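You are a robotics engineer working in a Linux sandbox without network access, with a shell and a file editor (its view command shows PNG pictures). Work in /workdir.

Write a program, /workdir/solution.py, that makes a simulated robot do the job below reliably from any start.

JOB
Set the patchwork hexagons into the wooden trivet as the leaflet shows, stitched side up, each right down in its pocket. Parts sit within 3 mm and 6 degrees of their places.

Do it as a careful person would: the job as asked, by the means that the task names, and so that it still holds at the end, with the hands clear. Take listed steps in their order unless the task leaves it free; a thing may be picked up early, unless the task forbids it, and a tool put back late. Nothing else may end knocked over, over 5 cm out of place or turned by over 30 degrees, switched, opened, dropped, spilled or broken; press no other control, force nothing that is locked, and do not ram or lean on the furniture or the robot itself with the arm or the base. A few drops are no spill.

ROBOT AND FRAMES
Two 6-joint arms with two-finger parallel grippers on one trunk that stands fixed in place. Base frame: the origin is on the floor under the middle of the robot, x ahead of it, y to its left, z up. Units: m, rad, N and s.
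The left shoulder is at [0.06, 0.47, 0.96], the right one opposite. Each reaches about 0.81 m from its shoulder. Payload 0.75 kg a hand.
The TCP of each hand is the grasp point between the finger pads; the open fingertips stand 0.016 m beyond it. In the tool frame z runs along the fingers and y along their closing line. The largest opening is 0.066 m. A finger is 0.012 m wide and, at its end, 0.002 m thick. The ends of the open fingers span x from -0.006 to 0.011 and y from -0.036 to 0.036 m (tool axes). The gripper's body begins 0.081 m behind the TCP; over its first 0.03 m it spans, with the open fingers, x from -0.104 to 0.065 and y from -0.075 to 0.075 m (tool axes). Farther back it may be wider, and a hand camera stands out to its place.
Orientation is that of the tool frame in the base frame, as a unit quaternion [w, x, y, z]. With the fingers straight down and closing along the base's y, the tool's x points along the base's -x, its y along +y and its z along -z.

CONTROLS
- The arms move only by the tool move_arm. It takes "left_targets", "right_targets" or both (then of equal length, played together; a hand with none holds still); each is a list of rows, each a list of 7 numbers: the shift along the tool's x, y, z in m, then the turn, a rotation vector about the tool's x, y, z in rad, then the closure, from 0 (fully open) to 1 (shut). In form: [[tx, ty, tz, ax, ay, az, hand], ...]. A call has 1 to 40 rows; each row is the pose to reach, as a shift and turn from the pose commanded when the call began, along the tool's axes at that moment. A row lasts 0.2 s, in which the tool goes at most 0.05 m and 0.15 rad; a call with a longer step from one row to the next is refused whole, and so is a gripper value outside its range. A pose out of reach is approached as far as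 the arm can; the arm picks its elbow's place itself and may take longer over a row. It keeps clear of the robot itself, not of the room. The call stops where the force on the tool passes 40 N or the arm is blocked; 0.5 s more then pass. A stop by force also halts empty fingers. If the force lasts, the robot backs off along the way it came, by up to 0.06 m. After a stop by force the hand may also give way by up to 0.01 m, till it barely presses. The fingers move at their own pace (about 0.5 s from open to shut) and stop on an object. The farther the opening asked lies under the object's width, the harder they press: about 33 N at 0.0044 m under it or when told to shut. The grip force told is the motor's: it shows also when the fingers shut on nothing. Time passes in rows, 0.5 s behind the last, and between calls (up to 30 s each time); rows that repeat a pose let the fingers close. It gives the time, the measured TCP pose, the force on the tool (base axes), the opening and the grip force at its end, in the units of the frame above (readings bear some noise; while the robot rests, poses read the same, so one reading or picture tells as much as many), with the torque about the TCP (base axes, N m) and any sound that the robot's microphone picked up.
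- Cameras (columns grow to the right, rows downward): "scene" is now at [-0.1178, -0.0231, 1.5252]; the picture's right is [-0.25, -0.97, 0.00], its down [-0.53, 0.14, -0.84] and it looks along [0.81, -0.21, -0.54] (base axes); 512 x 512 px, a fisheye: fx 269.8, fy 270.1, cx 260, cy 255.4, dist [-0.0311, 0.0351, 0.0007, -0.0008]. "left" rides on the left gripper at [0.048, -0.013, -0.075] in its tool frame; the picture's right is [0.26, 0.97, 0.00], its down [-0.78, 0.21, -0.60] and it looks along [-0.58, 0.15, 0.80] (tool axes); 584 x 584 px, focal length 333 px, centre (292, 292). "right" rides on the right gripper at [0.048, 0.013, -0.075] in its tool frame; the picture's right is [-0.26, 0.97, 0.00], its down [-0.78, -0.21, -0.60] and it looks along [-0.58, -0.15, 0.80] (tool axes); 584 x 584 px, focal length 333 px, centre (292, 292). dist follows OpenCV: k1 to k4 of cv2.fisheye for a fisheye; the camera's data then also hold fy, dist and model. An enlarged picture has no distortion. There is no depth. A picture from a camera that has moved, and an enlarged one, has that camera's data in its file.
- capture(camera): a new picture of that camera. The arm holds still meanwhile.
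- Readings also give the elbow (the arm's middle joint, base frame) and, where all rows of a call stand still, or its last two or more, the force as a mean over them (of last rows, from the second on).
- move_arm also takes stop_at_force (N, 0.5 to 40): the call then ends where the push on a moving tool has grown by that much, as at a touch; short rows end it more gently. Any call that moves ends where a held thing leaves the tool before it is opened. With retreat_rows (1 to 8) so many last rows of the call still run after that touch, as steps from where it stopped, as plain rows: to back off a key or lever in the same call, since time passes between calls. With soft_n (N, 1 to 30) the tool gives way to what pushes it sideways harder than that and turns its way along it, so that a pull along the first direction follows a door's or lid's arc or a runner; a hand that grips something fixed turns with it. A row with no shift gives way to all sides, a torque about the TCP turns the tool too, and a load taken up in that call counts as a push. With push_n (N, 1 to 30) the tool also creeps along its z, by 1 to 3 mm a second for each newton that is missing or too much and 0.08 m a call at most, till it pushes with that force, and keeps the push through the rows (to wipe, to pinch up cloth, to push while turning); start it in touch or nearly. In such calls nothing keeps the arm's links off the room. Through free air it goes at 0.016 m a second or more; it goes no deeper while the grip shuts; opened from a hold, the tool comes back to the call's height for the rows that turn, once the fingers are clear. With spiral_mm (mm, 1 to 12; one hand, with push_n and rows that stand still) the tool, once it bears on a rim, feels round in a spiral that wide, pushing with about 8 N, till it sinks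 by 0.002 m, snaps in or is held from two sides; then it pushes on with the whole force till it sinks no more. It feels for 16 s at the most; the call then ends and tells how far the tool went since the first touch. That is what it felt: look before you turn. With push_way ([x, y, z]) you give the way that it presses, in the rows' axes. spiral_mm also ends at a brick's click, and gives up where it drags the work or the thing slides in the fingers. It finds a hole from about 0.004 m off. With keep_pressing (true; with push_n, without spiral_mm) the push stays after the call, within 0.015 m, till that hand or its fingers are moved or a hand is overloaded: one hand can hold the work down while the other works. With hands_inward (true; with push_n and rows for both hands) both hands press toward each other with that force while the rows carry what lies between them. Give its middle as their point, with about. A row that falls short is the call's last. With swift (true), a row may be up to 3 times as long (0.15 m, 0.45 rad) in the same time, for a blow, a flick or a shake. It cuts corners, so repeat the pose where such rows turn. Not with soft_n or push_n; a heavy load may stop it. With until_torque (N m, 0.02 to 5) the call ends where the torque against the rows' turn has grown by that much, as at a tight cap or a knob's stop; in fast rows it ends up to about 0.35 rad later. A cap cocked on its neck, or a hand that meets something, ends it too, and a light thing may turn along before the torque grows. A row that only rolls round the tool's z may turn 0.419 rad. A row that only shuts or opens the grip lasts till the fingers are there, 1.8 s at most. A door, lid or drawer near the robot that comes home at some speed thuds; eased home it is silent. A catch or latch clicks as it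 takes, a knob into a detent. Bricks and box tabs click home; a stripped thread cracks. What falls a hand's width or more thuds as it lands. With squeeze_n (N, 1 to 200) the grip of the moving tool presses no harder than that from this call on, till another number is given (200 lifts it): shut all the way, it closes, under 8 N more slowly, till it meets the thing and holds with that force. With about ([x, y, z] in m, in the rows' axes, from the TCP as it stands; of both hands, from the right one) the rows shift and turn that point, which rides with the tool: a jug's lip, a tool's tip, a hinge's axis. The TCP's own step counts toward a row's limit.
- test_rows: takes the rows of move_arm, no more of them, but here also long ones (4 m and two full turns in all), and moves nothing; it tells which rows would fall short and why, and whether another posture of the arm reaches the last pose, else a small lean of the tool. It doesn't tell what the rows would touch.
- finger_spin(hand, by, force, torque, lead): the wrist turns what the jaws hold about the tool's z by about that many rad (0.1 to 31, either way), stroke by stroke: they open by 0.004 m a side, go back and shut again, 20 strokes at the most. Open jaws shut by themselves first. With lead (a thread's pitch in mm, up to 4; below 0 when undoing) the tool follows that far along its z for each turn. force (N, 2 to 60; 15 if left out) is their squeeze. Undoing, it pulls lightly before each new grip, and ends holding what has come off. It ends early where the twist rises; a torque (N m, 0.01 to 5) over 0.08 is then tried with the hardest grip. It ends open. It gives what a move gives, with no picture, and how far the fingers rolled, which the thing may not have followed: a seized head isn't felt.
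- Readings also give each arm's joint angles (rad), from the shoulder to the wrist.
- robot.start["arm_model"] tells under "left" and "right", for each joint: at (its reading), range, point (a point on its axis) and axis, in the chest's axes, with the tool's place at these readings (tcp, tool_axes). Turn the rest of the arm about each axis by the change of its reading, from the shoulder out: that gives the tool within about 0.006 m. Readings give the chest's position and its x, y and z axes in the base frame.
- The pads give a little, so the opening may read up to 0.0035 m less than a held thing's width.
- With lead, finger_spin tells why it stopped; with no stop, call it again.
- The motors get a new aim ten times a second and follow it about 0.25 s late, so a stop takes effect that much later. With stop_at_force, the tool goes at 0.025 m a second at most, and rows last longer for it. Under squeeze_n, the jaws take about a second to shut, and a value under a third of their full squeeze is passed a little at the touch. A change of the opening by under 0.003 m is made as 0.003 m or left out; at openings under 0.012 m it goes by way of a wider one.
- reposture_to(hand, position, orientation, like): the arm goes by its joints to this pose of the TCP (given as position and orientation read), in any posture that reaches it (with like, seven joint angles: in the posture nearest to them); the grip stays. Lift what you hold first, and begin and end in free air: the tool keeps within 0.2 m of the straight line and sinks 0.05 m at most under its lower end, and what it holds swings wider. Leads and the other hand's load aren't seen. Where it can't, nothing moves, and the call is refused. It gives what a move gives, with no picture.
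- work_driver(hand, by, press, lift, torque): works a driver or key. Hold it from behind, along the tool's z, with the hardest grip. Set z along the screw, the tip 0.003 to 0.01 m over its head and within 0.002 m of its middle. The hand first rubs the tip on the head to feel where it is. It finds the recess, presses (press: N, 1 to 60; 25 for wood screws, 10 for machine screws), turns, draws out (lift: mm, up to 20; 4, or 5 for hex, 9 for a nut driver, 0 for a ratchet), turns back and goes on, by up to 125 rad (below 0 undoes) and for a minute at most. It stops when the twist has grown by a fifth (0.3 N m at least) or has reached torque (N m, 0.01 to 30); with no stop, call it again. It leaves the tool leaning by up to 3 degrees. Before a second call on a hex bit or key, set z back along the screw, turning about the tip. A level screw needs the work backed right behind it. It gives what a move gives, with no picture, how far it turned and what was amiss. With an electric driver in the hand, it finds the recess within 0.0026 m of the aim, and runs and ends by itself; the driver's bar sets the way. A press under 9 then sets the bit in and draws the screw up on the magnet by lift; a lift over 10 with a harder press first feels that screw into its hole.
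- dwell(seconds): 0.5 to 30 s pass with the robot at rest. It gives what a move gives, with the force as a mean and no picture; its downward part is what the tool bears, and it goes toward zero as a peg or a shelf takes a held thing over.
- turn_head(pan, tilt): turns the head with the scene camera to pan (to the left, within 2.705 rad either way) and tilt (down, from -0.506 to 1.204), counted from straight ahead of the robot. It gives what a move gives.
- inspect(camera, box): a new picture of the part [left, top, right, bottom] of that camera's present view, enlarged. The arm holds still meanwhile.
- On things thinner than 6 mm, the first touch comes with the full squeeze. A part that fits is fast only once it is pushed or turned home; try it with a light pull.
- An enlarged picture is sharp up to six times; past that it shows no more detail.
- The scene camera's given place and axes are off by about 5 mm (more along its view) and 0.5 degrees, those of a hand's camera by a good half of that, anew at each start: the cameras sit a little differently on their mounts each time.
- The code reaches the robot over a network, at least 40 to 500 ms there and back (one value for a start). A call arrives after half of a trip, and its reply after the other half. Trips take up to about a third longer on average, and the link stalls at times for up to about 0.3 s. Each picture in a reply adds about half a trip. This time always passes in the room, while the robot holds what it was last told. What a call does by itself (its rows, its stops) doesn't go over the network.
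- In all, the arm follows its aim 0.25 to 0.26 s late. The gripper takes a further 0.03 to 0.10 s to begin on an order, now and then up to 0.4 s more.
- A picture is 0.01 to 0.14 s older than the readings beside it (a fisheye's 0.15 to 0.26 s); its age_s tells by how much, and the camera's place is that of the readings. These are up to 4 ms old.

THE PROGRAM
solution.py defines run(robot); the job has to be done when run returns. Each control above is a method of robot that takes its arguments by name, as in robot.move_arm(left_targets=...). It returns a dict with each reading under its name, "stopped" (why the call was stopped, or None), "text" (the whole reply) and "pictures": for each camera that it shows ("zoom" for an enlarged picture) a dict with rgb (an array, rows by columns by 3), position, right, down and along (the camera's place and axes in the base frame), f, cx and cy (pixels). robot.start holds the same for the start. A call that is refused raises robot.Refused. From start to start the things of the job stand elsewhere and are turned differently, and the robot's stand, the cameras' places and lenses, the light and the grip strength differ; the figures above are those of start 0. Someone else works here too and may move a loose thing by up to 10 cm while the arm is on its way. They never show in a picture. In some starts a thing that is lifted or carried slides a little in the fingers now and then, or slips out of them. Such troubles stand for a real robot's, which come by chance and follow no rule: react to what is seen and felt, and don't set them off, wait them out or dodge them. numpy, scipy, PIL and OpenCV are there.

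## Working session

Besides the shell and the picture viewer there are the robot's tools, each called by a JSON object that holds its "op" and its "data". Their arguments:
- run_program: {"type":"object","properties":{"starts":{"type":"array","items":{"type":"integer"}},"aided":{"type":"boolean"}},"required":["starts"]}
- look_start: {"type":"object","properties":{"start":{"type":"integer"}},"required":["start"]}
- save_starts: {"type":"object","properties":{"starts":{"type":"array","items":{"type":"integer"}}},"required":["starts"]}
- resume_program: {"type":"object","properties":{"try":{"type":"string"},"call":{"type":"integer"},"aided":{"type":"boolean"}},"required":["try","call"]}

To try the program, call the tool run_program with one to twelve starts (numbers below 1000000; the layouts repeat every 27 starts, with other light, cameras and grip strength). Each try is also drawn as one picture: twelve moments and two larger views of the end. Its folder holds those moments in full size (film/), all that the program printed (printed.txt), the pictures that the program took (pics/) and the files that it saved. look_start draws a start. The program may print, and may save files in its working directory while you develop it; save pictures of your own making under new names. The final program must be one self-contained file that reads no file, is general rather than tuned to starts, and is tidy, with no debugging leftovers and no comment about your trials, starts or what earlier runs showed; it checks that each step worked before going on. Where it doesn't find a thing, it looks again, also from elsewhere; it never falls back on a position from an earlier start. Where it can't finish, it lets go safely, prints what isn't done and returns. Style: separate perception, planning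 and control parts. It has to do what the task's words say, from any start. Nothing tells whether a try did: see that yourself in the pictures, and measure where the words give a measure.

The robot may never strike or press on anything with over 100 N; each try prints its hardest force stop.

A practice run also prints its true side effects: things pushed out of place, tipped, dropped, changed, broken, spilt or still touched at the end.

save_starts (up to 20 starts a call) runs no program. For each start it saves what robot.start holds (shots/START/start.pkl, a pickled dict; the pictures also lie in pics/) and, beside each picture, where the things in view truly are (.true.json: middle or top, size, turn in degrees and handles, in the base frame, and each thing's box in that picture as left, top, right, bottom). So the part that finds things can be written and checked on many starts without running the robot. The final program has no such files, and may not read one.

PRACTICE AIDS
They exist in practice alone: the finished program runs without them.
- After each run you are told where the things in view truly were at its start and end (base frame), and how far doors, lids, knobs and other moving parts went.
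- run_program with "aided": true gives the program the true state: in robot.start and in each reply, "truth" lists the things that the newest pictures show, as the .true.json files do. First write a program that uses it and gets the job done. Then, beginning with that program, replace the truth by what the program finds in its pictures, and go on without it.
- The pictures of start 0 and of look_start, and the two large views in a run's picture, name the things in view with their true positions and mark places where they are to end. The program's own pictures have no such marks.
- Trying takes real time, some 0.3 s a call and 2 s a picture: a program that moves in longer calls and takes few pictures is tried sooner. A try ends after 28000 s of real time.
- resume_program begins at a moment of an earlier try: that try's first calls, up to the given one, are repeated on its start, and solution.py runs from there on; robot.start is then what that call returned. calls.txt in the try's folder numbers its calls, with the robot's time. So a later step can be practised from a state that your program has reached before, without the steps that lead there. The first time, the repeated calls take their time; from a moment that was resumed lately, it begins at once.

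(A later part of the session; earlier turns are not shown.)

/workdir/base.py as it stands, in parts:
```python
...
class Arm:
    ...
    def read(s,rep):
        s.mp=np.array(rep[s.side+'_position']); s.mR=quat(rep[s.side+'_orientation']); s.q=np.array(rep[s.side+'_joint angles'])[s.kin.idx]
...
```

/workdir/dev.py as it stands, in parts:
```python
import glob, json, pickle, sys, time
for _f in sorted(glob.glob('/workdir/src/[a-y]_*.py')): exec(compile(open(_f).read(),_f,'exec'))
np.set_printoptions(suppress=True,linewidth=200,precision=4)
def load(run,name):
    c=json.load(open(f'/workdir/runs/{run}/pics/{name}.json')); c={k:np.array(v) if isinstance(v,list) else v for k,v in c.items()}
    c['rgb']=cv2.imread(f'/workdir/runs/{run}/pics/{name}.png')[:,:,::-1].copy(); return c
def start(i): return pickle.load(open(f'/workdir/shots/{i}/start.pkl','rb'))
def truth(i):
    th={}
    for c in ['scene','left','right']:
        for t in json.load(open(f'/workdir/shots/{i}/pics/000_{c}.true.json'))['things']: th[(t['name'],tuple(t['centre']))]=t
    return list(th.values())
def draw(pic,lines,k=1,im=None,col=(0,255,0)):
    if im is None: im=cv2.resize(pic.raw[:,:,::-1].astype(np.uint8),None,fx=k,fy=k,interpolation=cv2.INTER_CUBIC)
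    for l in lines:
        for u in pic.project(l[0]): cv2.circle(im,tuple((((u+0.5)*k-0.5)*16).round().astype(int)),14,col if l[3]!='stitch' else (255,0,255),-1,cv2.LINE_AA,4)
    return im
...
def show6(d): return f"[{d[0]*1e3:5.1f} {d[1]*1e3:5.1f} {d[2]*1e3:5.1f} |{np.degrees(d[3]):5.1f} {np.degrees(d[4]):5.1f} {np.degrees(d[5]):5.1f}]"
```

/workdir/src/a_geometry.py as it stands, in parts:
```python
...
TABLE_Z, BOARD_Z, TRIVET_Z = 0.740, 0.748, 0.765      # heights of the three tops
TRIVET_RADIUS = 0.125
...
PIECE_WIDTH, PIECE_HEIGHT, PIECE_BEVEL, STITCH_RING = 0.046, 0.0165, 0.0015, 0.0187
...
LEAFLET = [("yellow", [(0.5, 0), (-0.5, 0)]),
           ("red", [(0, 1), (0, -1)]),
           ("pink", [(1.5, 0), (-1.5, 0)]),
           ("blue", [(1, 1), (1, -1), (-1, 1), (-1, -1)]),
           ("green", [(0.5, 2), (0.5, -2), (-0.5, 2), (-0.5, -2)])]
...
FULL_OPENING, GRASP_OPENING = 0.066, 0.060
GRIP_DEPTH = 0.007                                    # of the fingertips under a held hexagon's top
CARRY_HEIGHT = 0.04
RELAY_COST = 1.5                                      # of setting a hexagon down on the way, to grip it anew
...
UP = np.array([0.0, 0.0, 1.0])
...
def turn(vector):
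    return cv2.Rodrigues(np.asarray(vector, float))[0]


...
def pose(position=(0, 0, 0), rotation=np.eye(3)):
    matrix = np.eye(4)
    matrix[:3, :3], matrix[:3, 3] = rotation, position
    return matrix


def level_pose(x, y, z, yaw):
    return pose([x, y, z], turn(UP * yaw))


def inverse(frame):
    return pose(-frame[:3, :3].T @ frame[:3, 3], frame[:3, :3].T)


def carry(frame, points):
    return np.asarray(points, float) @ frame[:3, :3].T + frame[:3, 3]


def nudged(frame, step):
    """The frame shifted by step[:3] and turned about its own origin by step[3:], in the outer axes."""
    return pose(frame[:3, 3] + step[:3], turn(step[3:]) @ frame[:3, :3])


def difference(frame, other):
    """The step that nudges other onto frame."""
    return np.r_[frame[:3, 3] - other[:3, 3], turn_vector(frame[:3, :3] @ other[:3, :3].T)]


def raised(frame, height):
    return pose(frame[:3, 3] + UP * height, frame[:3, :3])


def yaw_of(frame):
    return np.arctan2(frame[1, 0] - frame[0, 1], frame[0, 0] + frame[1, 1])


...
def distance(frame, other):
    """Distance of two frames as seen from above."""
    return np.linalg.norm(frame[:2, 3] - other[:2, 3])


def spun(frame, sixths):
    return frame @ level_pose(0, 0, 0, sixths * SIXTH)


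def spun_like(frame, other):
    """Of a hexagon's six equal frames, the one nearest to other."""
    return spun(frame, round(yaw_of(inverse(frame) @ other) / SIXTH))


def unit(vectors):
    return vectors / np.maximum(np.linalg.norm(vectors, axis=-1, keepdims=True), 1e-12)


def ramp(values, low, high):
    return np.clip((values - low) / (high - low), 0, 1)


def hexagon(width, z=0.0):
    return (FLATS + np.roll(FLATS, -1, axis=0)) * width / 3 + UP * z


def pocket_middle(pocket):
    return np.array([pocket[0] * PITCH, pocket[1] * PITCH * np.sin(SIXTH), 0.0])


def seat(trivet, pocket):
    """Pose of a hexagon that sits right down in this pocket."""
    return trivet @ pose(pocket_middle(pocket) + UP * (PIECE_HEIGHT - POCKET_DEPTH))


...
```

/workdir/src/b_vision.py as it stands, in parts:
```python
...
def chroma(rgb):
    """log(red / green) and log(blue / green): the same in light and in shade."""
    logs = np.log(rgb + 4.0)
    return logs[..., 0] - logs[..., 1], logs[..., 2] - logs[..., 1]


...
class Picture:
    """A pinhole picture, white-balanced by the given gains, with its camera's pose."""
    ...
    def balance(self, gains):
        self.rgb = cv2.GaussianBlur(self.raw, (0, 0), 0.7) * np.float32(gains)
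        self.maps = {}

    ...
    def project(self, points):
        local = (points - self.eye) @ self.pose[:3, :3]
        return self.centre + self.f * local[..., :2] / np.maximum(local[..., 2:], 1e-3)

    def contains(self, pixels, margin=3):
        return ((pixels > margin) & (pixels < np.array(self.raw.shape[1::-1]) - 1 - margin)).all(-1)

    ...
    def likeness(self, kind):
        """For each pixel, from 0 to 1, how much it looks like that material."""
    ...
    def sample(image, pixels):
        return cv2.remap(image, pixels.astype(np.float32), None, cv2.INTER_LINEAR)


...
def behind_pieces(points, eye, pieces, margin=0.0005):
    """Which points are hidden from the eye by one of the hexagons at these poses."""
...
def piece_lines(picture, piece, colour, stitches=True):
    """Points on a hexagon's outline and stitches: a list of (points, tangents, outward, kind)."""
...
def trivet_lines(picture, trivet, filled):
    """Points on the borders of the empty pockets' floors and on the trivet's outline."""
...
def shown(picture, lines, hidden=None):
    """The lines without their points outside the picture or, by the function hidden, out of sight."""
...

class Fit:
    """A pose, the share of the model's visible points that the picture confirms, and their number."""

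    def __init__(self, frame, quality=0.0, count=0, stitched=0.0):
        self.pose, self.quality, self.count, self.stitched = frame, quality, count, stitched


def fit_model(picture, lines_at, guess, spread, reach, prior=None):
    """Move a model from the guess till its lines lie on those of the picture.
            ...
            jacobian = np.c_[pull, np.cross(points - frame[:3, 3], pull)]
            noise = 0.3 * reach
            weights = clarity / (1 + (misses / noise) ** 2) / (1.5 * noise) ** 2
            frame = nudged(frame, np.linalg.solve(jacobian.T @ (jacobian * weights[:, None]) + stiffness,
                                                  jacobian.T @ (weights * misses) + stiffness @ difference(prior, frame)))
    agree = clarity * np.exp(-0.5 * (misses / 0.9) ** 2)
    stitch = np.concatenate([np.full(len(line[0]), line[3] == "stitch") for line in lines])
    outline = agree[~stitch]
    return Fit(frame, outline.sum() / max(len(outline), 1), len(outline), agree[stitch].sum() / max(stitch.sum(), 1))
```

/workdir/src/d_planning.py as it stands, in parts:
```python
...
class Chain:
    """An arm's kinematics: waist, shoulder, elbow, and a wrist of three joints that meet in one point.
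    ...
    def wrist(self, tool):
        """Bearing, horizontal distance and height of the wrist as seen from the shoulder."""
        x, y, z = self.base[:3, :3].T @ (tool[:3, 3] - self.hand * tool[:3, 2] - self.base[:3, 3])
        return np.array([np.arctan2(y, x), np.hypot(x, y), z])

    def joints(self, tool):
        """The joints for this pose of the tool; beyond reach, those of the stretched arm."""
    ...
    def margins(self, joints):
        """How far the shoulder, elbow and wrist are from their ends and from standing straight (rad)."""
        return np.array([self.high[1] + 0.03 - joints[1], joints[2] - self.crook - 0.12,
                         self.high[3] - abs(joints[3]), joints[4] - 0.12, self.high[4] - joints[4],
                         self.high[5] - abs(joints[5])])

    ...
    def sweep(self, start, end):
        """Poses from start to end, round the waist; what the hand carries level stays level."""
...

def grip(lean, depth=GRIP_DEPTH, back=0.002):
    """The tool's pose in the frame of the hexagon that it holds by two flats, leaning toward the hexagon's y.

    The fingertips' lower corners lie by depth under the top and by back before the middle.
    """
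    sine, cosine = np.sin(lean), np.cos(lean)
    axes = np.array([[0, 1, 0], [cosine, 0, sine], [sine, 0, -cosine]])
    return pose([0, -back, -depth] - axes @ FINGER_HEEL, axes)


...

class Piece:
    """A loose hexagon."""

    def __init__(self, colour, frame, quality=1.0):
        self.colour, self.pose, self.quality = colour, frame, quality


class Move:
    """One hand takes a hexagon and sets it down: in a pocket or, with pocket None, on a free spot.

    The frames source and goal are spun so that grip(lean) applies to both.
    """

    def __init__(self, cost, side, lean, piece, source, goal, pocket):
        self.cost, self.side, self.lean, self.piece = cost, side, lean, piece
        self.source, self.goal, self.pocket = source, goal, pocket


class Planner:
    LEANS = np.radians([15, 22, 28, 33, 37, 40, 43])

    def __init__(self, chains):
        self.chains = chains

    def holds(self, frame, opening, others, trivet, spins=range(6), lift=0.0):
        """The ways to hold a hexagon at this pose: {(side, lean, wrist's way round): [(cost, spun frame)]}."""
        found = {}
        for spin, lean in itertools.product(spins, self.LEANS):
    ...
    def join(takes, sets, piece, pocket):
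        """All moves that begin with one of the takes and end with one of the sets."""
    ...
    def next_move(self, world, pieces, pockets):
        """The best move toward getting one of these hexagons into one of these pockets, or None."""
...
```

```bash
cd /workdir && cat > t5.py <<'E'
from dev import *
s=start(0); ch={sd:Chain(s,sd) for sd in('left','right')}
for i in range(27):
    th=truth(i); tv=[t for t in th if t['name']=='trivet base'][0]
    T=level_pose(tv['centre'][0]-0.013,tv['centre'][1],TRIVET_Z,np.radians((tv['yaw']+180)%180-90))
    out=[]
    for pk in COLOUR_OF:
        best=[]
        for sd,c in ch.items():
            for k in range(6):
                for lean in (15,22,28,33,37,40,43,45):
                    tool=raised(spun(seat(T,pk),k),0.004)@grip(np.radians(lean),back=0.007)
                    m=c.margins(c.joints(tool)); room=m/[0.08,0.35,0.6,0.4,0.3,0.3]
                    best.append((min(room.min(),0.6)-lean*1e-3,sd,k,lean,m))
        b=max(best,key=lambda x:x[0])
        if b[0]<0.5 or b[3]>38: out.append(f"{pk}{b[1][0]} k{b[2]} l{b[3]} sh{b[4][0]:.3f} el{b[4][1]:.2f} ro{b[4][5]:.2f}")
    print(i,T[:2,3].round(3),round(np.degrees(yaw_of(T))),out)
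c=ch['left']; S=level_pose(0.6,0.1,0.778,0)
for k in range(6):
    f=spun(S,k)
    if abs(np.degrees(np.arctan2(f[1,1],f[0,1]))+30)<1:
        print(c.joints(f@grip(0.6)))
        for d in range(6): print(d,c.joints(f@pose(rotation=turn(np.cross(UP,FLATS[d])*0.1))@grip(0.6)))
E
export OMP_NUM_THREADS=1; timeout 550 python t5.py
```

```text
0 [0.557 0.05 ] 0 ['(1.5, 0)l k4 l40 sh0.196 el0.60 ro0.19', '(1, 1)l k3 l45 sh0.045 el0.34 ro1.43']
1 [ 0.563 -0.057] 0 ['(1.5, 0)r k5 l43 sh0.215 el0.67 ro0.21', '(1, -1)r k5 l40 sh0.363 el0.95 ro0.15']
2 [0.506 0.046] 0 []
3 [0.457 0.15 ] 0 []
4 [0.51 0.09] 1 []
5 [0.557 0.05 ] 0 ['(1.5, 0)l k4 l40 sh0.196 el0.60 ro0.19', '(1, 1)l k3 l45 sh0.045 el0.34 ro1.43']
6 [0.512 0.102] 0 []
7 [0.507 0.05 ] 0 []
8 [0.554 0.036] -1 ['(1.5, 0)l k4 l40 sh0.163 el0.54 ro0.18', '(1, 1)l k4 l40 sh0.344 el0.91 ro0.20']
9 [0.518 0.096] 0 []
10 [0.507 0.1  ] 0 []
11 [0.507 0.1  ] 0 []
12 [0.507 0.1  ] 0 []
13 [0.511 0.084] -1 []
14 [0.507 0.05 ] 0 []
15 [0.557 0.   ] 0 ['(1.5, 0)l k4 l43 sh0.049 el0.33 ro0.29']
16 [0.457 0.05 ] 0 []
17 [0.507 0.1  ] 0 []
18 [0.457 0.1  ] 0 []
19 [0.507 0.05 ] 0 []
20 [0.507 0.   ] 0 []
21 [0.507 0.   ] 0 []
22 [0.457 0.133] 2 []
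23 [0.515 0.09 ] 3 []
24 [0.557 0.05 ] 0 ['(1.5, 0)l k4 l40 sh0.196 el0.60 ro0.19', '(1, 1)l k3 l45 sh0.045 el0.34 ro1.43']
25 [0.507 0.1  ] 0 []
26 [0.509 0.036] 1 []
[-0.6186  0.9013  1.1914  0.1225  0.454   2.9529]
0 [-0.6506  0.9094  1.178   0.3334  0.4874  2.7954]
1 [-0.632   0.9409  1.074   0.1635  0.6256  2.9402]
2 [-0.5999  0.9347  1.0866 -0.0086  0.6048  3.0558]
3 [-0.5865  0.8984  1.2006 -0.1102  0.4393  3.1329]
4 [-0.6053  0.8759  1.2889  0.0417  0.289   3.0085]
5 [-0.6372  0.8809  1.2785  0.3613  0.3212  2.739 ]
```

```bash
cd /workdir && cat > src/c_scene.py <<'E'


# ======================================================================================================
# Perception: finding the trivet, the hexagons and the fingers
# ======================================================================================================

CELL = 0.002                                          # of the maps that show a picture from above


def ground_grid(middle, half, height):
    """Points of a level square, as rows along x by columns along y."""
    steps = np.arange(-half, half + CELL / 2, CELL)
    x, y = np.meshgrid(middle[0] + steps, middle[1] + steps, indexing="ij")
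    return np.stack([x, y, np.full_like(x, height)], -1)


def ring_mean(view, inner, outer):
    """For each cell of a map, the mean of the cells between these distances from it."""
    steps = np.arange(-round(outer / CELL), round(outer / CELL) + 1) * CELL
    radii = np.hypot(steps[:, None], steps)
    ring = np.float32((radii >= inner) & (radii <= outer))
    return cv2.filter2D(view, -1, ring / ring.sum(), borderType=cv2.BORDER_CONSTANT)


class ColourCast:
    """A camera's colour cast, taken from the grey parts board: the commonest pale thing on the table."""

    BINS = np.linspace(-0.4, 0.4, 161)

    def __init__(self):
        self.counts = np.zeros((160, 160))

    def gains(self, picture):
        pixels = picture.project(ground_grid([0.5, 0.05], 0.3, BOARD_Z)[::2, ::2])
        rgb = picture.sample(cv2.GaussianBlur(picture.raw, (0, 0), 1.5), pixels)[picture.contains(pixels)]
        if len(rgb):
            rgb = rgb[rgb.min(1) > 0.5 * np.percentile(rgb.mean(1), 90)]
            self.counts += np.histogram2d(*chroma(rgb), (self.BINS, self.BINS))[0]
        middles = (self.BINS[1:] + self.BINS[:-1]) / 2
        likely = (cv2.GaussianBlur(self.counts, (0, 0), 2.5) + 1e-9) * np.exp(-(middles[:, None] ** 2 + middles ** 2) / 0.04)
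        red, blue = np.unravel_index(likely.argmax(), likely.shape)
        return np.exp(-np.array([middles[red], 0, middles[blue]]))


def best_fit(picture, lines_at, guesses, spread, reach, enough=np.inf):
    """The best of the fits from these guesses; the first one that scores enough ends the search."""
    best = None
    for guess in guesses:
        fit = fit_model(picture, lines_at, guess, spread, reach)
        if best is None or fit.score > best.score:
            best = fit
        if best.score >= enough:
            break
    return best


def trivet_model(picture, filled, hidden=None):
    """The visible lines of the trivet and of the hexagons in it, as a function of its pose."""
    def lines_at(trivet):
        seats = [seat(trivet, pocket) for pocket in filled]
        lines = shown(picture, trivet_lines(picture, trivet, filled), lambda points: behind_pieces(points, picture.eye, seats))
        for pocket, piece in zip(filled, seats):
            others = [other for other in seats if 0.01 < distance(other, piece) < 0.06]
            lines += shown(picture, piece_lines(picture, piece, COLOUR_OF[pocket]),
                           lambda points: behind_pieces(points, picture.eye, others, -0.0005))
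        return shown(picture, merged(lines), hidden)
    return lines_at


def piece_model(picture, colour, hidden=None):
    return lambda piece: shown(picture, piece_lines(picture, piece, colour), hidden)


def find_trivet(picture, filled, last=None):
    """Find the trivet anywhere on the table: a round gap in the grey board, then the turn of its pockets."""
    grid = ground_grid([0.5, 0.0], 0.5, TRIVET_Z - 0.008)
    board = picture.sample(picture.likeness("board"), picture.project(grid))
    score = ring_mean(board, TRIVET_RADIUS + 0.008, TRIVET_RADIUS + 0.03) - 2 * ring_mean(board, 0, TRIVET_RADIUS - 0.005)
    x, y, _ = grid[np.unravel_index(score.argmax(), score.shape)]
    inlay = sum(picture.likeness(kind) for kind in ["floor"] + COLOURS)
    pockets = np.array([pocket_middle(pocket) + FLATS * 0.012 for pocket in COLOUR_OF])
    guesses = [level_pose(x, y, TRIVET_Z, yaw) for yaw in np.radians(np.arange(-90, 90, 6))]
    guesses.sort(key=lambda guess: -np.minimum(picture.sample(inlay, picture.project(carry(guess, pockets))), 1).mean())
    guesses = guesses[:3] if last is None else [level_pose(x, y, TRIVET_Z, yaw_of(last))] + guesses[:3]
    return best_fit(picture, trivet_model(picture, filled), guesses, [0.02, 0.02, 1e-4, 1e-3, 1e-3, 0.2], 0.008, enough=0.6)


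def colour_spots(picture, colour, middle, half, seats):
    """Places within a level square where a patch of a hexagon's size has this colour, the seated ones apart."""
    grid = ground_grid(middle, half, middle[2] - PIECE_HEIGHT / 2)
    view = picture.sample(picture.likeness(colour), picture.project(grid))
    tinted = view > 0.05
    view[tinted] *= ~behind_pieces(grid[tinted], picture.eye, seats, 0.002)
    score = ring_mean(view, 0, 0.024) - 0.8 * ring_mean(view, 0.038, 0.044)
    score = cv2.GaussianBlur(score, (0, 0), 2)
    peaks = (score > 0.22) & (score >= cv2.dilate(score, np.ones((17, 17), np.uint8)))
    return [grid[row, column] + UP * PIECE_HEIGHT / 2 for row, column in np.argwhere(peaks)]


def fit_level_piece(picture, colour, place, spread, hidden=None):
    guesses = [level_pose(*place, yaw) for yaw in np.radians([0, 20, 40])]
    return best_fit(picture, piece_model(picture, colour, hidden), guesses, spread, 0.005)


def fit_piece(picture, colour, guess, reach, hidden=None):
    """Fit a hexagon that is seen from close by, and try other tilts where the first fit is poor."""
    leans = [np.zeros(3)] + [flat * 0.25 for flat in FLATS]
    guesses = [guess @ pose(rotation=turn(lean)) for lean in leans]
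    return best_fit(picture, piece_model(picture, colour, hidden), guesses, [0.02] * 3 + [0.2] * 3, reach, enough=0.6)


class HandCamera:
    """The camera on a gripper. Its place on its mount is measured from the fingers in its pictures."""

    def __init__(self, data, tool):
        self.given = self.mount = inverse(tool) @ Picture(data).pose
        self.cast, self.quality = ColourCast(), 0.0

    def picture(self, data, tool, opening):
        """The picture, placed by the arm's readings, and a function that tells which points the fingers hide."""
        picture = Picture(data)
        picture.balance(self.cast.gains(picture))
        if self.quality < 0.8 and opening > 0.055:
            self.calibrate(picture, opening)
        picture.pose = tool @ self.mount
        mask = np.zeros(picture.raw.shape[:2], np.uint8)
        for mirror in ([1, 1, 1], [1, -1, 1]):
            back = FINGER_TOE + [0, FINGER_TIP, 0]
            outline = np.array([FINGER_HEEL, FINGER_TOE, back, back + 0.075 * FINGER_BACK, FINGER_HEEL + 0.09 * FINGER_BELLY])
            pixels = picture.project(carry(tool, (outline + [0, opening / 2, 0]) * mirror))
            cv2.fillPoly(mask, [np.int32(pixels.round())], 1)
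        mask = cv2.dilate(mask, np.ones((9, 9), np.uint8))

        def hidden(points):
            columns, rows = np.clip(picture.project(points).round().astype(int), 0, len(mask) - 1).T
            return mask[rows, columns] > 0
        return picture, hidden

    def calibrate(self, picture, opening):
        lengths, shares = np.linspace(0.004, 0.04, 10)[:, None], np.linspace(0.2, 0.8, 5)[:, None]
        points = np.vstack([FINGER_TOE + [0, FINGER_TIP, 0] + lengths * FINGER_BACK, FINGER_HEEL + lengths * FINGER_BELLY,
                            FINGER_TOE + shares * (FINGER_HEEL - FINGER_TOE)]) + [0, opening / 2, 0]
        tangents = unit(np.repeat([FINGER_BACK, FINGER_BELLY, [1, 0, 0]], [10, 10, 5], axis=0))
        outward = unit(np.repeat([[0.5, 1, 0.5], [-1, -1, 0], [0, -1, 0.3]], [10, 10, 5], axis=0))
        points, tangents, outward = (np.vstack([each, each * [1, -1, 1]]) for each in (points, tangents, outward))
        picture.pose = self.given
        fit = fit_model(picture, lambda hand: shown(picture, [(carry(hand, points), tangents, outward, "finger")]),
                        pose(), [0.004] * 3 + [0.004] * 3, 0.008)
        debug("mount", d=show6(difference(fit.pose, pose())), q=fit.quality)
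        if fit.quality > max(self.quality, 0.4):
            self.mount, self.quality = inverse(fit.pose) @ self.given, fit.quality


class Piece:
    """A loose hexagon."""

    def __init__(self, colour, frame, score=1.0):
        self.colour, self.pose, self.score = colour, frame, score


class World:
    """What the head camera sees: the trivet, the loose hexagons, and free spots on the board."""

    def __init__(self, picture, trivet, filled):
        self.trivet, self.filled = trivet, filled
        seats = [seat(trivet, pocket) for pocket in filled]
        self.pieces = []
        for colour in COLOURS:
            for place in colour_spots(picture, colour, [0.5, 0.0, BOARD_Z + PIECE_HEIGHT], 0.6, seats):
                if np.linalg.norm(place[:2] - trivet[:2, 3]) < TRIVET_RADIUS + 0.01:
                    place = place + (picture.eye - place) * (TRIVET_Z - BOARD_Z) / (picture.eye - place)[2]
                if 0.15 < place[0] < 0.82:
                    fit = fit_level_piece(picture, colour, place, [0.02, 0.02, 1e-3, 0.02, 0.02, 0.3],
                                          lambda points: behind_pieces(points, picture.eye, seats))
                    self.pieces.append(Piece(colour, fit.pose, fit.quality))
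        grid = ground_grid(trivet[:2, 3], 0.3, BOARD_Z)
        free = ring_mean(picture.sample(picture.likeness("board"), picture.project(grid)), 0, 0.036)
        self.spots = [place[:2] for place in grid[::10, ::10][free[::10, ::10] > 0.9]]
E
python - <<'E'
p='/workdir/src/b_vision.py'; s=open(p).read()
s=s.replace('''class Fit:
    """A pose, the share of the model's visible points that the picture confirms, and their number."""

    def __init__(self, frame, quality=0.0, count=0, stitched=0.0):
        self.pose, self.quality, self.count, self.stitched = frame, quality, count, stitched
''','''def merged(lines):
    """The same lines with one entry for each kind."""
    kinds = dict.fromkeys(line[3] for line in lines)
    return [(*(np.vstack([line[part] for line in lines if line[3] == kind]) for part in range(3)), kind) for kind in kinds]


class Fit:
    """A pose, with the shares of the model's visible borders and stitches that the picture confirms."""

    def __init__(self, frame, quality=0.0, count=0, stitched=0.0, score=0.0):
        self.pose, self.quality, self.count, self.stitched, self.score = frame, quality, count, stitched, score
''')
s=s.replace('''    return Fit(frame, outline.sum() / max(len(outline), 1), len(outline), agree[stitch].sum() / max(stitch.sum(), 1))''','''    return Fit(frame, outline.sum() / max(len(outline), 1), len(outline), agree[stitch].sum() / max(stitch.sum(), 1),
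               agree.sum() / max(len(agree), 40))''')
open(p,'w').write(s)
p='/workdir/src/d_planning.py'; s=open(p).read()
i=s.index('class Piece:'); j=s.index('class Move:')
open(p,'w').write(s[:i]+s[j:])
p='/workdir/dev.py'; s=open(p).read()
s=s.replace("for _f in","def debug(*a,**k): pass\nfor _f in",1)
open(p,'w').write(s)
E
ls runs/00[3-8]*/pics | grep zoom.png | head -30
cat > t6.py <<'E'
from dev import *
pic=Picture(load('004_start0','008_zoom')); t=time.time()
g=ColourCast().gains(pic); pic.balance(g); print(g,pic.raw.shape,pic.f,time.time()-t)
F=find_trivet(pic,[]); print(F.pose[:3,3],np.degrees(yaw_of(F.pose)),F.quality,time.time()-t)
W=World(pic,F.pose,[]); print(time.time()-t,len(W.spots))
th=[x for x in truth(0) if 'hexagon' in x['name']]
im=draw(pic,trivet_model(pic,[])(F.pose),3)
for p in W.pieces:
    x=min(th,key=lambda x:np.linalg.norm(x['centre'][:2]-p.pose[:2,3]))
    print(p.colour,p.pose[:3,3],round(p.score,2),x['name'],((p.pose[:2,3]-x['centre'][:2])*1000).round(),round((np.degrees(yaw_of(p.pose))-x['yaw'])%60-30),x['tilt'])
    draw(pic,piece_lines(pic,p.pose,p.colour,False),3,im)
draw(pic,[(np.c_[W.spots,np.full(len(W.spots),BOARD_Z)],0,0,0)],3,im,(0,0,255))
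cv2.imwrite('my/a.png',im[300:1100])
E
export OMP_NUM_THREADS=1; timeout 550 python t6.py
```

```text
006_zoom.png
007_zoom.png
008_zoom.png
022_zoom.png
006_zoom.png
007_zoom.png
008_zoom.png
010_zoom.png
013_zoom.png
015_zoom.png
017_zoom.png
035_zoom.png
[1.0382 1.     0.968 ] (512, 512, 3) 437.7 0.009871482849121094
[0.5512 0.0476 0.765 ] -0.47061815773224774 0.7197093926069672 0.15257549285888672
0.572674036026001 30
yellow [0.6012 0.2339 0.7645] 0.96 yellow hexagon [-3. -3.] -2 0
yellow [0.6845 0.2335 0.7645] 0.98 yellow hexagon [-3. -4.] 0 0
red [ 0.5546 -0.2235  0.7643] 0.9 red hexagon [-7. -2.] -1 0
red [0.6353 0.4753 0.7644] 0.36 blue hexagon [-35. 156.] -13 0
red [0.6486 0.4592 0.7645] 0.33 blue hexagon [-21. 140.] 5 0
red [0.6515 0.4259 0.7645] 0.33 blue hexagon [-18. 107.] -8 0
red [0.653  0.5319 0.7645] 0.29 blue hexagon [-17. 213.] 10 0
red [ 0.6804 -0.1398  0.7644] 0.87 red hexagon [-7. -3.] 1 0
red [0.6904 0.544  0.7645] 0.28 blue hexagon [ 20. 225.] -4 0
red [0.7113 0.4934 0.7645] 0.46 blue hexagon [ 41. 174.] -28 0
red [0.7398 0.4219 0.7644] 0.5 blue hexagon [ 70. 103.] 24 0
red [0.7681 0.5436 0.7645] 0.48 blue hexagon [ 98. 225.] 2 0
pink [0.5169 0.2344 0.7645] 0.92 pink hexagon [-3. -3.] -2 0
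pink [ 0.6905 -0.2806  0.7644] 0.65 pink hexagon [-14.   1.] -2 13
blue [0.4268 0.2492 0.7645] 0.95 blue hexagon [-2. -2.] 1 0
blue [ 0.431  -0.1382  0.7644] 0.93 blue hexagon [-6. -1.] -1 0
blue [ 0.5139 -0.1386  0.7644] 0.91 blue hexagon [-6. -2.] -2 0
blue [0.6685 0.316  0.7644] 0.96 blue hexagon [-1. -3.] -1 0
green [ 0.4719 -0.2227  0.7644] 0.81 green hexagon [-7. -1.] -1 0
green [0.477  0.3709 0.7644] 0.59 green hexagon [-3. -2.] 5 19
green [0.5602 0.3197 0.7644] 0.8 green hexagon [-2. -2.] 2 0
green [ 0.5973 -0.1389  0.7644] 0.8 green hexagon [-7. -2.] 0 0
```

View /workdir/my/a.png

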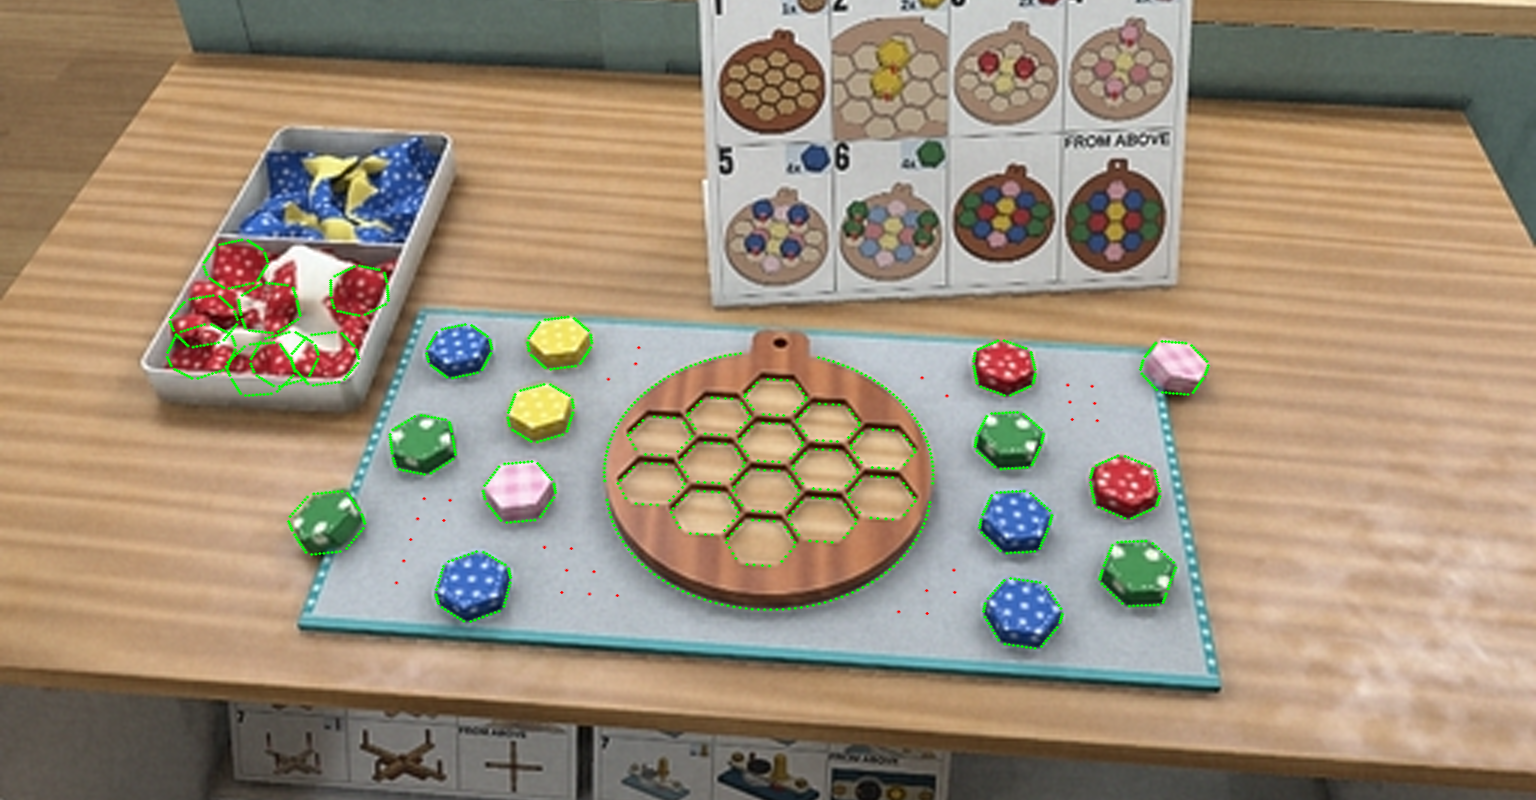

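```bash
cd /workdir && python - <<'E'
p='/workdir/src/c_scene.py'; s=open(p).read()
i=s.index('class World:')
s=s[:i]+'''class World:
    """What the head camera sees: the trivet, the loose hexagons, and free spots on the board."""

    def __init__(self, picture, trivet, filled, decoys=()):
        self.trivet, self.filled, self.pieces = trivet, list(filled), []
        self.seats = [seat(trivet, pocket) for pocket in filled]
        for colour, pockets in LEAFLET:
            wanted = len(set(pockets) - set(filled))
            found = self.candidates(picture, colour) if wanted else []
            found = [piece for piece in found if all(distance(piece.pose, decoy) > 0.02 for decoy in decoys)]
            self.pieces += sorted(found, key=lambda piece: -piece.score)[:wanted]
        grid = ground_grid(trivet[:2, 3], 0.3, BOARD_Z)
        free = ring_mean(picture.sample(picture.likeness("board"), picture.project(grid)), 0, 0.036)
        self.spots = [place[:2] for place in grid[::10, ::10][free[::10, ::10] > 0.9]]

    def candidates(self, picture, colour):
        """Patches of this colour, scored by how hexagonal they are and how bare the table is around them."""
        bare = np.maximum(picture.likeness("board"), picture.likeness("wood"))
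        found = []
        for place in colour_spots(picture, colour, [0.5, 0.0, BOARD_Z + PIECE_HEIGHT], 0.6, self.seats):
            if np.linalg.norm(place[:2] - self.trivet[:2, 3]) < TRIVET_RADIUS + 0.01:
                place = place + (picture.eye - place) * (TRIVET_Z - BOARD_Z) / (picture.eye - place)[2]
            if 0.15 < place[0] < 0.85:
                fit = fit_level_piece(picture, colour, place, [0.02, 0.02, 1e-3, 0.02, 0.02, 0.3],
                                      lambda points: behind_pieces(points, picture.eye, self.seats))
                around = carry(fit.pose, [hexagon(width, -PIECE_HEIGHT / 2) for width in (0.07, 0.08, 0.09)])
                score = fit.quality + 0.5 * picture.sample(bare, picture.project(around)).mean()
                if fit.quality > 0.2 and all(distance(fit.pose, other.pose) > 0.025 for other in found):
                    found.append(Piece(colour, fit.pose, score))
        return found
'''
open(p,'w').write(s)

p='/workdir/src/d_planning.py'; s=open(p).read()
s=s.replace('''self.high[1] + 0.03 - joints[1]''','''self.high[1] + 0.02 - joints[1]''')
s=s.replace('''def grip(lean, depth=GRIP_DEPTH, back=0.002):''','''def grip(lean, depth=GRIP_DEPTH):''')
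s=s.replace('''    The fingertips' lower corners lie by depth under the top and by back before the middle.
    """
    sine, cosine = np.sin(lean), np.cos(lean)
''','''    The fingertips' heels lie by depth under the top. A strong lean is for reach, so they stop short of the middle.
    """
    sine, cosine = np.sin(lean), np.cos(lean)
    back = 0.001 + 0.006 * ramp(lean, 0.55, 0.75)
''')
s=s.replace("[15, 22, 28, 33, 37, 40, 43]","[15, 22, 28, 33, 37, 40, 42, 44]")
open(p,'w').write(s)
E
cat > src/e_control.py <<'E'


# ======================================================================================================
# Control: the arms and the head
# ======================================================================================================

def read_tool(reply, side):
    return pose(reply[side + "_position"], Rotation.from_quat(np.roll(reply[side + "_orientation"], -1)).as_matrix())


class Arm:
    """Moves one arm to poses as its readings count them, making up for the sag and friction of its joints."""

    def __init__(self, robot, side):
        self.robot, self.side, self.chain = robot, side, Chain(robot.start, side)
        self.closure = 0.0
        self.bias = np.zeros((2, 6))                  # the lag that the model misses, going back and going forth
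        self.read(robot.start)
        self.aim = self.tool
        self.camera = HandCamera(robot.start["pictures"][side], self.tool)

    def read(self, reply):
        self.tool = read_tool(reply, self.side)
        self.joints = np.array(reply[self.side + "_joint angles"])[Chain.MOVING] * self.chain.signs
        self.opening = reply[self.side + "_opening"]

    def lag(self, joints, way):
        """By how much the joints come to rest beyond their aims after moving that way (-1, 0 or 1 each)."""
        load = 0.056 * self.chain.wrist(self.chain.tool(joints))[1] - 0.005
        sag = np.array([0, load, 0.010, 0, 0.002, 0])
        friction = np.array([0.005, 0.6 * load, 0.008, 0.003, 0.0035, 0.003])
        return sag - way * friction + ((1 - way) * self.bias[0] + (1 + way) * self.bias[1]) / 2

    def aim_for(self, joints):
        low = np.maximum(self.chain.low, [-np.inf, -np.inf, self.chain.crook + 0.09, -np.inf, -np.inf, -np.inf])
        return np.clip(joints, low + 0.003, self.chain.high - 0.003)

    def rows(self, aims):
        """Rows for move_arm that lead through these joint aims, in steps that it accepts."""
        rows, joints, last = [], self.chain.joints(self.aim), self.aim
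        for ahead in aims:
            step = difference(self.chain.tool(ahead), last)
            count = int(max(np.linalg.norm(step[:3]) / 0.045, np.linalg.norm(step[3:]) / 0.135)) + 1
            for share in np.arange(1, count + 1) / count:
                last = self.chain.tool(joints + share * (ahead - joints))
                rows.append([float(value) for value in difference(inverse(self.aim) @ last, pose())] + [self.closure])
            joints = ahead
        return rows, last

    def follow(self, path, free=True):
        """Lead the tool through these poses, one in 0.2 s. With free, it touches nothing and its lag is learnt."""
        joints, way = self.joints, np.zeros(6)
        offset = joints - self.chain.joints(self.tool)
        lag = joints - self.chain.joints(self.aim)
        aims, run = [], np.zeros(6)
        for tool in path:
            ahead = self.chain.joints(tool) + offset
            moving = np.abs(ahead - joints) > 0.0005
            turned = np.where(moving, np.sign(ahead - joints), way)
            run = np.where(turned == way, run, 0) + np.abs(ahead - joints) * moving
            joints, way = np.where(moving, ahead, joints), turned
            lag = np.where(moving, self.lag(ahead, way), lag)
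            aims.append(self.aim_for(joints - lag))
        before = self.joints
        rows, last = self.rows(aims)
        reply = self.robot.move_arm(**{self.side + "_targets": rows})
        self.read(reply)
        debug("move", side=self.side, n=len(rows), err=show6(difference(self.tool, path[-1])), F=reply[self.side + "_contact_force"], _d=dict(before=before, aim=aims[-1], want=joints, way=way, run=run, q=self.joints, tool=self.tool, free=free, bias=self.bias.copy(), t=reply["t"]))
        if reply["stopped"] or any("out of reach" in key for key in reply):
            debug("STOP", text=reply["text"])
            self.aim = self.tool
            return False
        self.aim = last
        if free:
            miss = self.joints - aims[-1] - self.lag(joints, way)
            for joint in np.flatnonzero(way):
                self.bias[int(way[joint] > 0), joint] += 0.5 * np.clip(miss[joint], -0.006, 0.006)
        return True

    def go(self, *targets, pace=0.03, free=True):
        """Move through the targets, slowing down toward each."""
        path, start = [], self.tool
        for target in targets:
            step = difference(target, start)
            count = int(1.5 * max(np.linalg.norm(step[:3]) / pace, np.linalg.norm(step[3:]) / 0.11)) + 1
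            between = self.chain.sweep(start, target)
            path += [between(np.sin(np.pi / 2 * (k + 1) / count)) for k in range(count)]
            start = target
        return self.follow(path, free)

    def settle(self, target, within=0.001, tries=3):
        """Go to the target, and again while the readings say that the tool is not there."""
        for _ in range(tries):
            if not self.go(target):
                return False
            miss = difference(target, self.tool)
            if np.linalg.norm(miss[:3]) < within and np.linalg.norm(miss[3:]) < 15 * within:
                break
        return True

    def swing(self, target):
        """Go by the joints to a pose in free air, whichever way round the wrist has to roll."""
        joints = self.chain.joints(target)
        joints = self.aim_for(joints - self.lag(joints, np.zeros(6)))
        aim, like = self.chain.tool(joints), np.zeros(7)
        like[Chain.MOVING] = joints * self.chain.signs
        reply = self.robot.reposture_to(hand=self.side, position=aim[:3, 3].tolist(), like=like.tolist(),
                                        orientation=np.roll(Rotation.from_matrix(aim[:3, :3]).as_quat(), 1).tolist())
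        self.read(reply)
        debug("swing", side=self.side, err=show6(difference(self.tool, target)), stop=reply["stopped"], t=reply["t"])
        self.aim = self.tool if reply["stopped"] else aim

    def set_opening(self, opening):
        self.closure = float(1 - opening / FULL_OPENING)
        reply = self.robot.move_arm(**{self.side + "_targets": [[0.0] * 6 + [self.closure]]}, squeeze_n=SQUEEZE)
        self.read(reply)
        debug("grip", o=self.opening, f=reply[self.side + "_finger_force"], F=reply[self.side + "_contact_force"], t=reply["t"])

    def look(self):
        data = self.robot.capture(camera=self.side)["pictures"][self.side]
        return self.camera.picture(data, self.tool, self.opening)

    def park(self):
        """Draw the hand back to the side, out of the head camera's view of the table."""
        outward = np.sign(self.chain.base[1, 3])
        self.swing(pose(self.chain.base[:3, 3] + [0.22, 0.12 * outward, 0.04], turn(UP * 0.5 * outward) @ np.diag([-1, 1, -1])))


class Head:
    def __init__(self, robot):
        self.robot, self.cast = robot, ColourCast()

    def turn_to(self, pan, tilt):
        self.view = self.robot.turn_head(pan=pan, tilt=tilt)["pictures"].get("scene")
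        if self.view is None:
            self.view = self.robot.capture(camera="scene")["pictures"]["scene"]

    def look(self, point, half_width):
        """An enlarged picture around a point, showing about half_width to either side of it."""
        view = self.view
        x, y, z = np.array([view["right"], view["down"], view["along"]]) @ (np.asarray(point) - view["position"])
        middle = np.array([view["cx"], view["cy"]]) + view["f"] * np.arctan2(np.hypot(x, y), z) * unit(np.array([x, y]))
        half = view["f"] * np.arctan2(half_width, np.linalg.norm([x, y, z]))
        box = np.clip(np.r_[middle - half, middle + half], 0, len(view["rgb"]))
        picture = Picture(self.robot.inspect(camera="scene", box=[int(edge) for edge in box])["pictures"]["zoom"])
        picture.balance(self.cast.gains(picture))
        return picture
E
sed -i 's/^CARRY_HEIGHT = 0.04/SQUEEZE = 15.0\nCARRY_HEIGHT = 0.04/' src/a_geometry.py
cat > devhead.py <<'E'
import pickle, time
np.set_printoptions(suppress=True, linewidth=200, precision=3)
DEBUG, SHOTS, T0 = [], [0], time.time()
def show6(d): return f"[{d[0]*1e3:5.1f} {d[1]*1e3:5.1f} {d[2]*1e3:5.1f} |{np.degrees(d[3]):5.1f} {np.degrees(d[4]):5.1f} {np.degrees(d[5]):5.1f}]"
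def debug(tag, **items):
    DEBUG.append((SHOTS[0], tag, items))
    print(f"#{SHOTS[0]} {tag}", *(f"{k}={round(v, 4) if isinstance(v, float) else v}" for k, v in items.items() if k[0] != "_"))
class Spy:
    def __init__(self, robot): self._r, self.start, self.Refused, self.calls, self.truth = robot, robot.start, robot.Refused, 0, robot.start.get("truth")
    def __getattr__(self, name):
        def call(**kw):
            reply = getattr(self._r, name)(**kw); self.calls += 1
            SHOTS[0] += len(reply.get("pictures") or {})
            if reply.get("truth"): self.truth = reply["truth"]
            for k in reply:
                if "sound" in k or "left the" in k: debug("SOUND", what=f"{k} {reply[k]}", call=self.calls)
            DEBUG.append((SHOTS[0], "call", dict(name=name, kw=kw, n=self.calls, reply={k: v for k, v in reply.items() if k != "pictures"})))
            return reply
        return call
_run = run
def run(robot):
    try:
        _run(Spy(robot))
    finally:
        pickle.dump(DEBUG, open("debug.pkl", "wb"))
        print("real", round(time.time() - T0), "cpu", round(time.process_time()), "pictures", SHOTS[0], "\n" * 3000)
E
cat > build.py <<'E'
import glob,re,sys
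final='final' in sys.argv
job=[a for a in sys.argv[1:] if a.endswith('.py')]
files=sorted(glob.glob('/workdir/src/[a-e]_*.py'))+(job or sorted(glob.glob('/workdir/src/[f-z]_*.py')))
s=''.join(open(f).read() for f in files)
if final: s=re.sub(r'(?m)^ *debug\(.*\n','',s)
else: s+='\n\n'+open('/workdir/devhead.py').read()
compile(s,'solution.py','exec'); open('/workdir/solution.py','w').write(s); print(len(s.splitlines()),'lines')
E
cat > exp1.py <<'E'

def run(robot):
    arms = {side: Arm(robot, side) for side in ("left", "right")}
    head = Head(robot); planner = Planner({s: a.chain for s, a in arms.items()})
    for arm in arms.values(): arm.park()
    head.turn_to(0.07, 0.8)
    filled, last = [], None
    for n in range(5):
        picture = head.look([0.52, 0.03, BOARD_Z], 0.56)
        F = find_trivet(picture, filled, last); last = F.pose
        world = World(picture, F.pose, filled)
        debug("survey", tv=F.pose[:2, 3], yaw=np.degrees(yaw_of(F.pose)), q=F.quality, p=" ".join(f"{p.colour[0]}{p.score:.2f}" for p in world.pieces))
        colour, pockets = next((c, [p for p in ps if p not in filled]) for c, ps in LEAFLET if set(ps) - set(filled))
        move = planner.next_move(world, [p for p in world.pieces if p.colour == colour], pockets)
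        debug("plan", side=move.side, lean=np.degrees(move.lean), pocket=move.pocket, cost=move.cost, at=move.source[:3, 3])
        arm = arms[move.side]; G = grip(move.lean)
        arm.swing(raised(move.source @ G, 0.07))
        picture, hidden = arm.look()
        spots = colour_spots(picture, colour, move.source[:3, 3], 0.1, [])
        place = min(spots, key=lambda p: np.linalg.norm(p - move.source[:3, 3]))
        fit = fit_piece(picture, colour, pose(place, move.source[:3, :3]), 0.008, hidden)
        source = spun_like(fit.pose, move.source)
        debug("piece", d=show6(difference(source, move.source)), q=fit.quality, st=fit.stitched, sc=fit.score, _d=(picture.pose, fit.pose, colour))
        arm.go(source @ pose(UP * 0.016) @ G)
        for k in range(2):
            picture, hidden = arm.look()
            fit = fit_piece(picture, colour, source, 0.004, hidden)
            debug("piece", d=show6(difference(fit.pose, source)), rel=show6(difference(inverse(fit.pose) @ arm.tool, G)), q=fit.quality, st=fit.stitched, sc=fit.score, _d=(picture.pose, fit.pose, colour))
            source = fit.pose
            if k == 0: arm.settle(source @ G)
        arm.set_opening(0.0)
        arm.go(raised(arm.tool, CARRY_HEIGHT + 0.005), free=False)
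        picture, hidden = arm.look()
        fit = fit_piece(picture, colour, arm.tool @ inverse(G), 0.004)
        held = inverse(arm.tool) @ fit.pose
        debug("held", rel=show6(difference(inverse(held), G)), q=fit.quality, st=fit.stitched, o=arm.opening, _d=(picture.pose, fit.pose, colour))
        trivet = world.trivet
        def measure(reach, wide=False):
            nonlocal trivet, held
            picture, hidden = arm.look()
            fit = fit_piece(picture, colour, arm.tool @ held, 0.002)
            slip = difference(inverse(fit.pose) @ arm.tool, inverse(held)); held = inverse(arm.tool) @ fit.pose
            model = trivet_model(picture, filled, lambda p: hidden(p) | behind_pieces(p, picture.eye, [fit.pose], 0.001))
            guesses = [nudged(trivet, np.array([x, y, 0, 0, 0, 0])) for x in (0, -0.015, 0.015) for y in (0, -0.015, 0.015)] if wide else [trivet]
            F = best_fit(picture, model, guesses, [0.02] * 3 + [0.1] * 3, reach, 0.5)
            d = difference(F.pose, trivet); trivet = F.pose
            goal = spun_like(seat(trivet, move.pocket), move.goal)
            miss = difference(inverse(goal) @ fit.pose, pose())
            debug("set", miss=show6(miss), dtv=show6(d), slip=show6(slip), q=round(F.quality, 2), n=F.count, pq=round(fit.score, 2), _d=(picture.pose, fit.pose, colour, trivet, list(filled)))
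            return goal, miss
        arm.go(raised(move.goal @ inverse(held), 0.032))
        goal, miss = measure(0.01, True)
        arm.go(goal @ pose(UP * 0.012) @ inverse(held))
        goal, miss = measure(0.004)
        for k in range(3):
            arm.go(goal @ pose(UP * 0.009) @ inverse(held))
            goal, miss = measure(0.003)
            if np.hypot(*miss[:2]) < 0.0005: break
        arm.go(goal @ pose(UP * 0.003) @ inverse(held), free=False)
        goal, miss = measure(0.003)
        if miss[2] > 0.005:
            arm.follow([goal @ pose([0.002 * np.cos(a), 0.002 * np.sin(a), 0.003]) @ inverse(held) for a in np.arange(9) * np.pi / 4] + [goal @ pose(UP * 0.003) @ inverse(held)], free=False)
            goal, miss = measure(0.003)
        arm.set_opening(0.051)
        arm.go(raised(arm.tool, 0.03), free=False)
        arm.set_opening(FULL_OPENING)
        held = inverse(arm.tool) @ goal
        picture, hidden = arm.look()
        fit = fit_piece(picture, colour, goal, 0.005, hidden)
        F = best_fit(picture, trivet_model(picture, filled, lambda p: hidden(p) | behind_pieces(p, picture.eye, [fit.pose], 0.001)), [trivet], [0.02] * 3 + [0.1] * 3, 0.005)
        goal = spun_like(seat(F.pose, move.pocket), move.goal)
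        debug("after", miss=show6(difference(inverse(goal) @ fit.pose, pose())), q=F.quality, pq=fit.score, _d=(picture.pose, fit.pose, colour, F.pose, list(filled)))
        debug("truth", t=[(t["centre"], t["yaw"], t["tilt"]) for t in robot.truth or [] if t["name"].startswith((colour, "trivet base"))])
        filled.append(move.pocket)
        arm.go(raised(arm.tool, 0.04))
        arm.park()
E
python build.py exp1.py
```

```text
961 lines
```

{"op": "run_program", "data": {"starts": [2], "aided": true}}

```text
start 2: the program ran to its end; ended at 140 s after 153 calls; force stops 0; side effects: none; picture: runs/009_start2/film.png
truly, at the start (base frame, m): trivet base middle [0.519, 0.046, 0.756], turned -90.0 degrees; yellow hexagon middle [0.553, 0.233, 0.756], turned 118.0 degrees; yellow hexagon middle [0.636, 0.233, 0.756], turned 105.0 degrees; red hexagon middle [0.51, -0.225, 0.756], turned 123.0 degrees; red hexagon middle [0.635, -0.141, 0.756], turned 124.0 degrees; pink hexagon middle [0.593, -0.226, 0.756], turned 91.0 degrees; pink hexagon middle [0.444, 0.225, 0.756], turned -174.0 degrees; blue hexagon middle [0.594, 0.318, 0.756], turned 107.0 degrees; blue hexagon middle [0.33, -0.072, 0.754], turned -113.0 degrees; blue hexagon middle [0.356, 0.221, 0.756], turned -115.0 degrees; blue hexagon middle [0.468, -0.14, 0.756], turned 99.0 degrees; green hexagon middle [0.511, 0.319, 0.756], turned 138.0 degrees; green hexagon middle [0.413, -0.246, 0.756], turned 124.0 degrees; green hexagon middle [0.424, 0.362, 0.756], turned -11.0 degrees; green hexagon middle [0.538, -0.147, 0.756], turned 3.0 degrees; trivet parts board middle [0.511, 0.047, 0.744], turned -90.0 degrees
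truly, at the end (base frame, m): trivet base middle [0.52, 0.047, 0.756], turned -90.0 degrees; yellow hexagon middle [0.532, 0.047, 0.766], turned 150.0 degrees; yellow hexagon middle [0.482, 0.047, 0.766], turned 90.0 degrees; red hexagon middle [0.507, 0.091, 0.766], turned -151.0 degrees; red hexagon middle [0.507, 0.004, 0.766], turned 150.0 degrees; pink hexagon middle [0.593, -0.226, 0.756], turned 91.0 degrees; pink hexagon middle [0.432, 0.047, 0.766], turned 90.0 degrees; blue hexagon middle [0.594, 0.318, 0.756], turned 107.0 degrees; blue hexagon middle [0.33, -0.072, 0.754], turned -112.0 degrees; blue hexagon middle [0.356, 0.221, 0.756], turned -115.0 degrees; blue hexagon middle [0.468, -0.14, 0.756], turned 99.0 degrees; green hexagon middle [0.511, 0.319, 0.756], turned 138.0 degrees; green hexagon middle [0.413, -0.246, 0.756], turned 124.0 degrees; green hexagon middle [0.424, 0.362, 0.756], turned -11.0 degrees; green hexagon middle [0.538, -0.147, 0.756], turned 3.0 degrees; red napkin middle [0.645, 0.474, 0.762], its own corners [[0.556, 0.559, 0.759], [0.555, 0.394, 0.744], [0.724, 0.394, 0.771], [0.72, 0.559, 0.779]], 42% lying open
```

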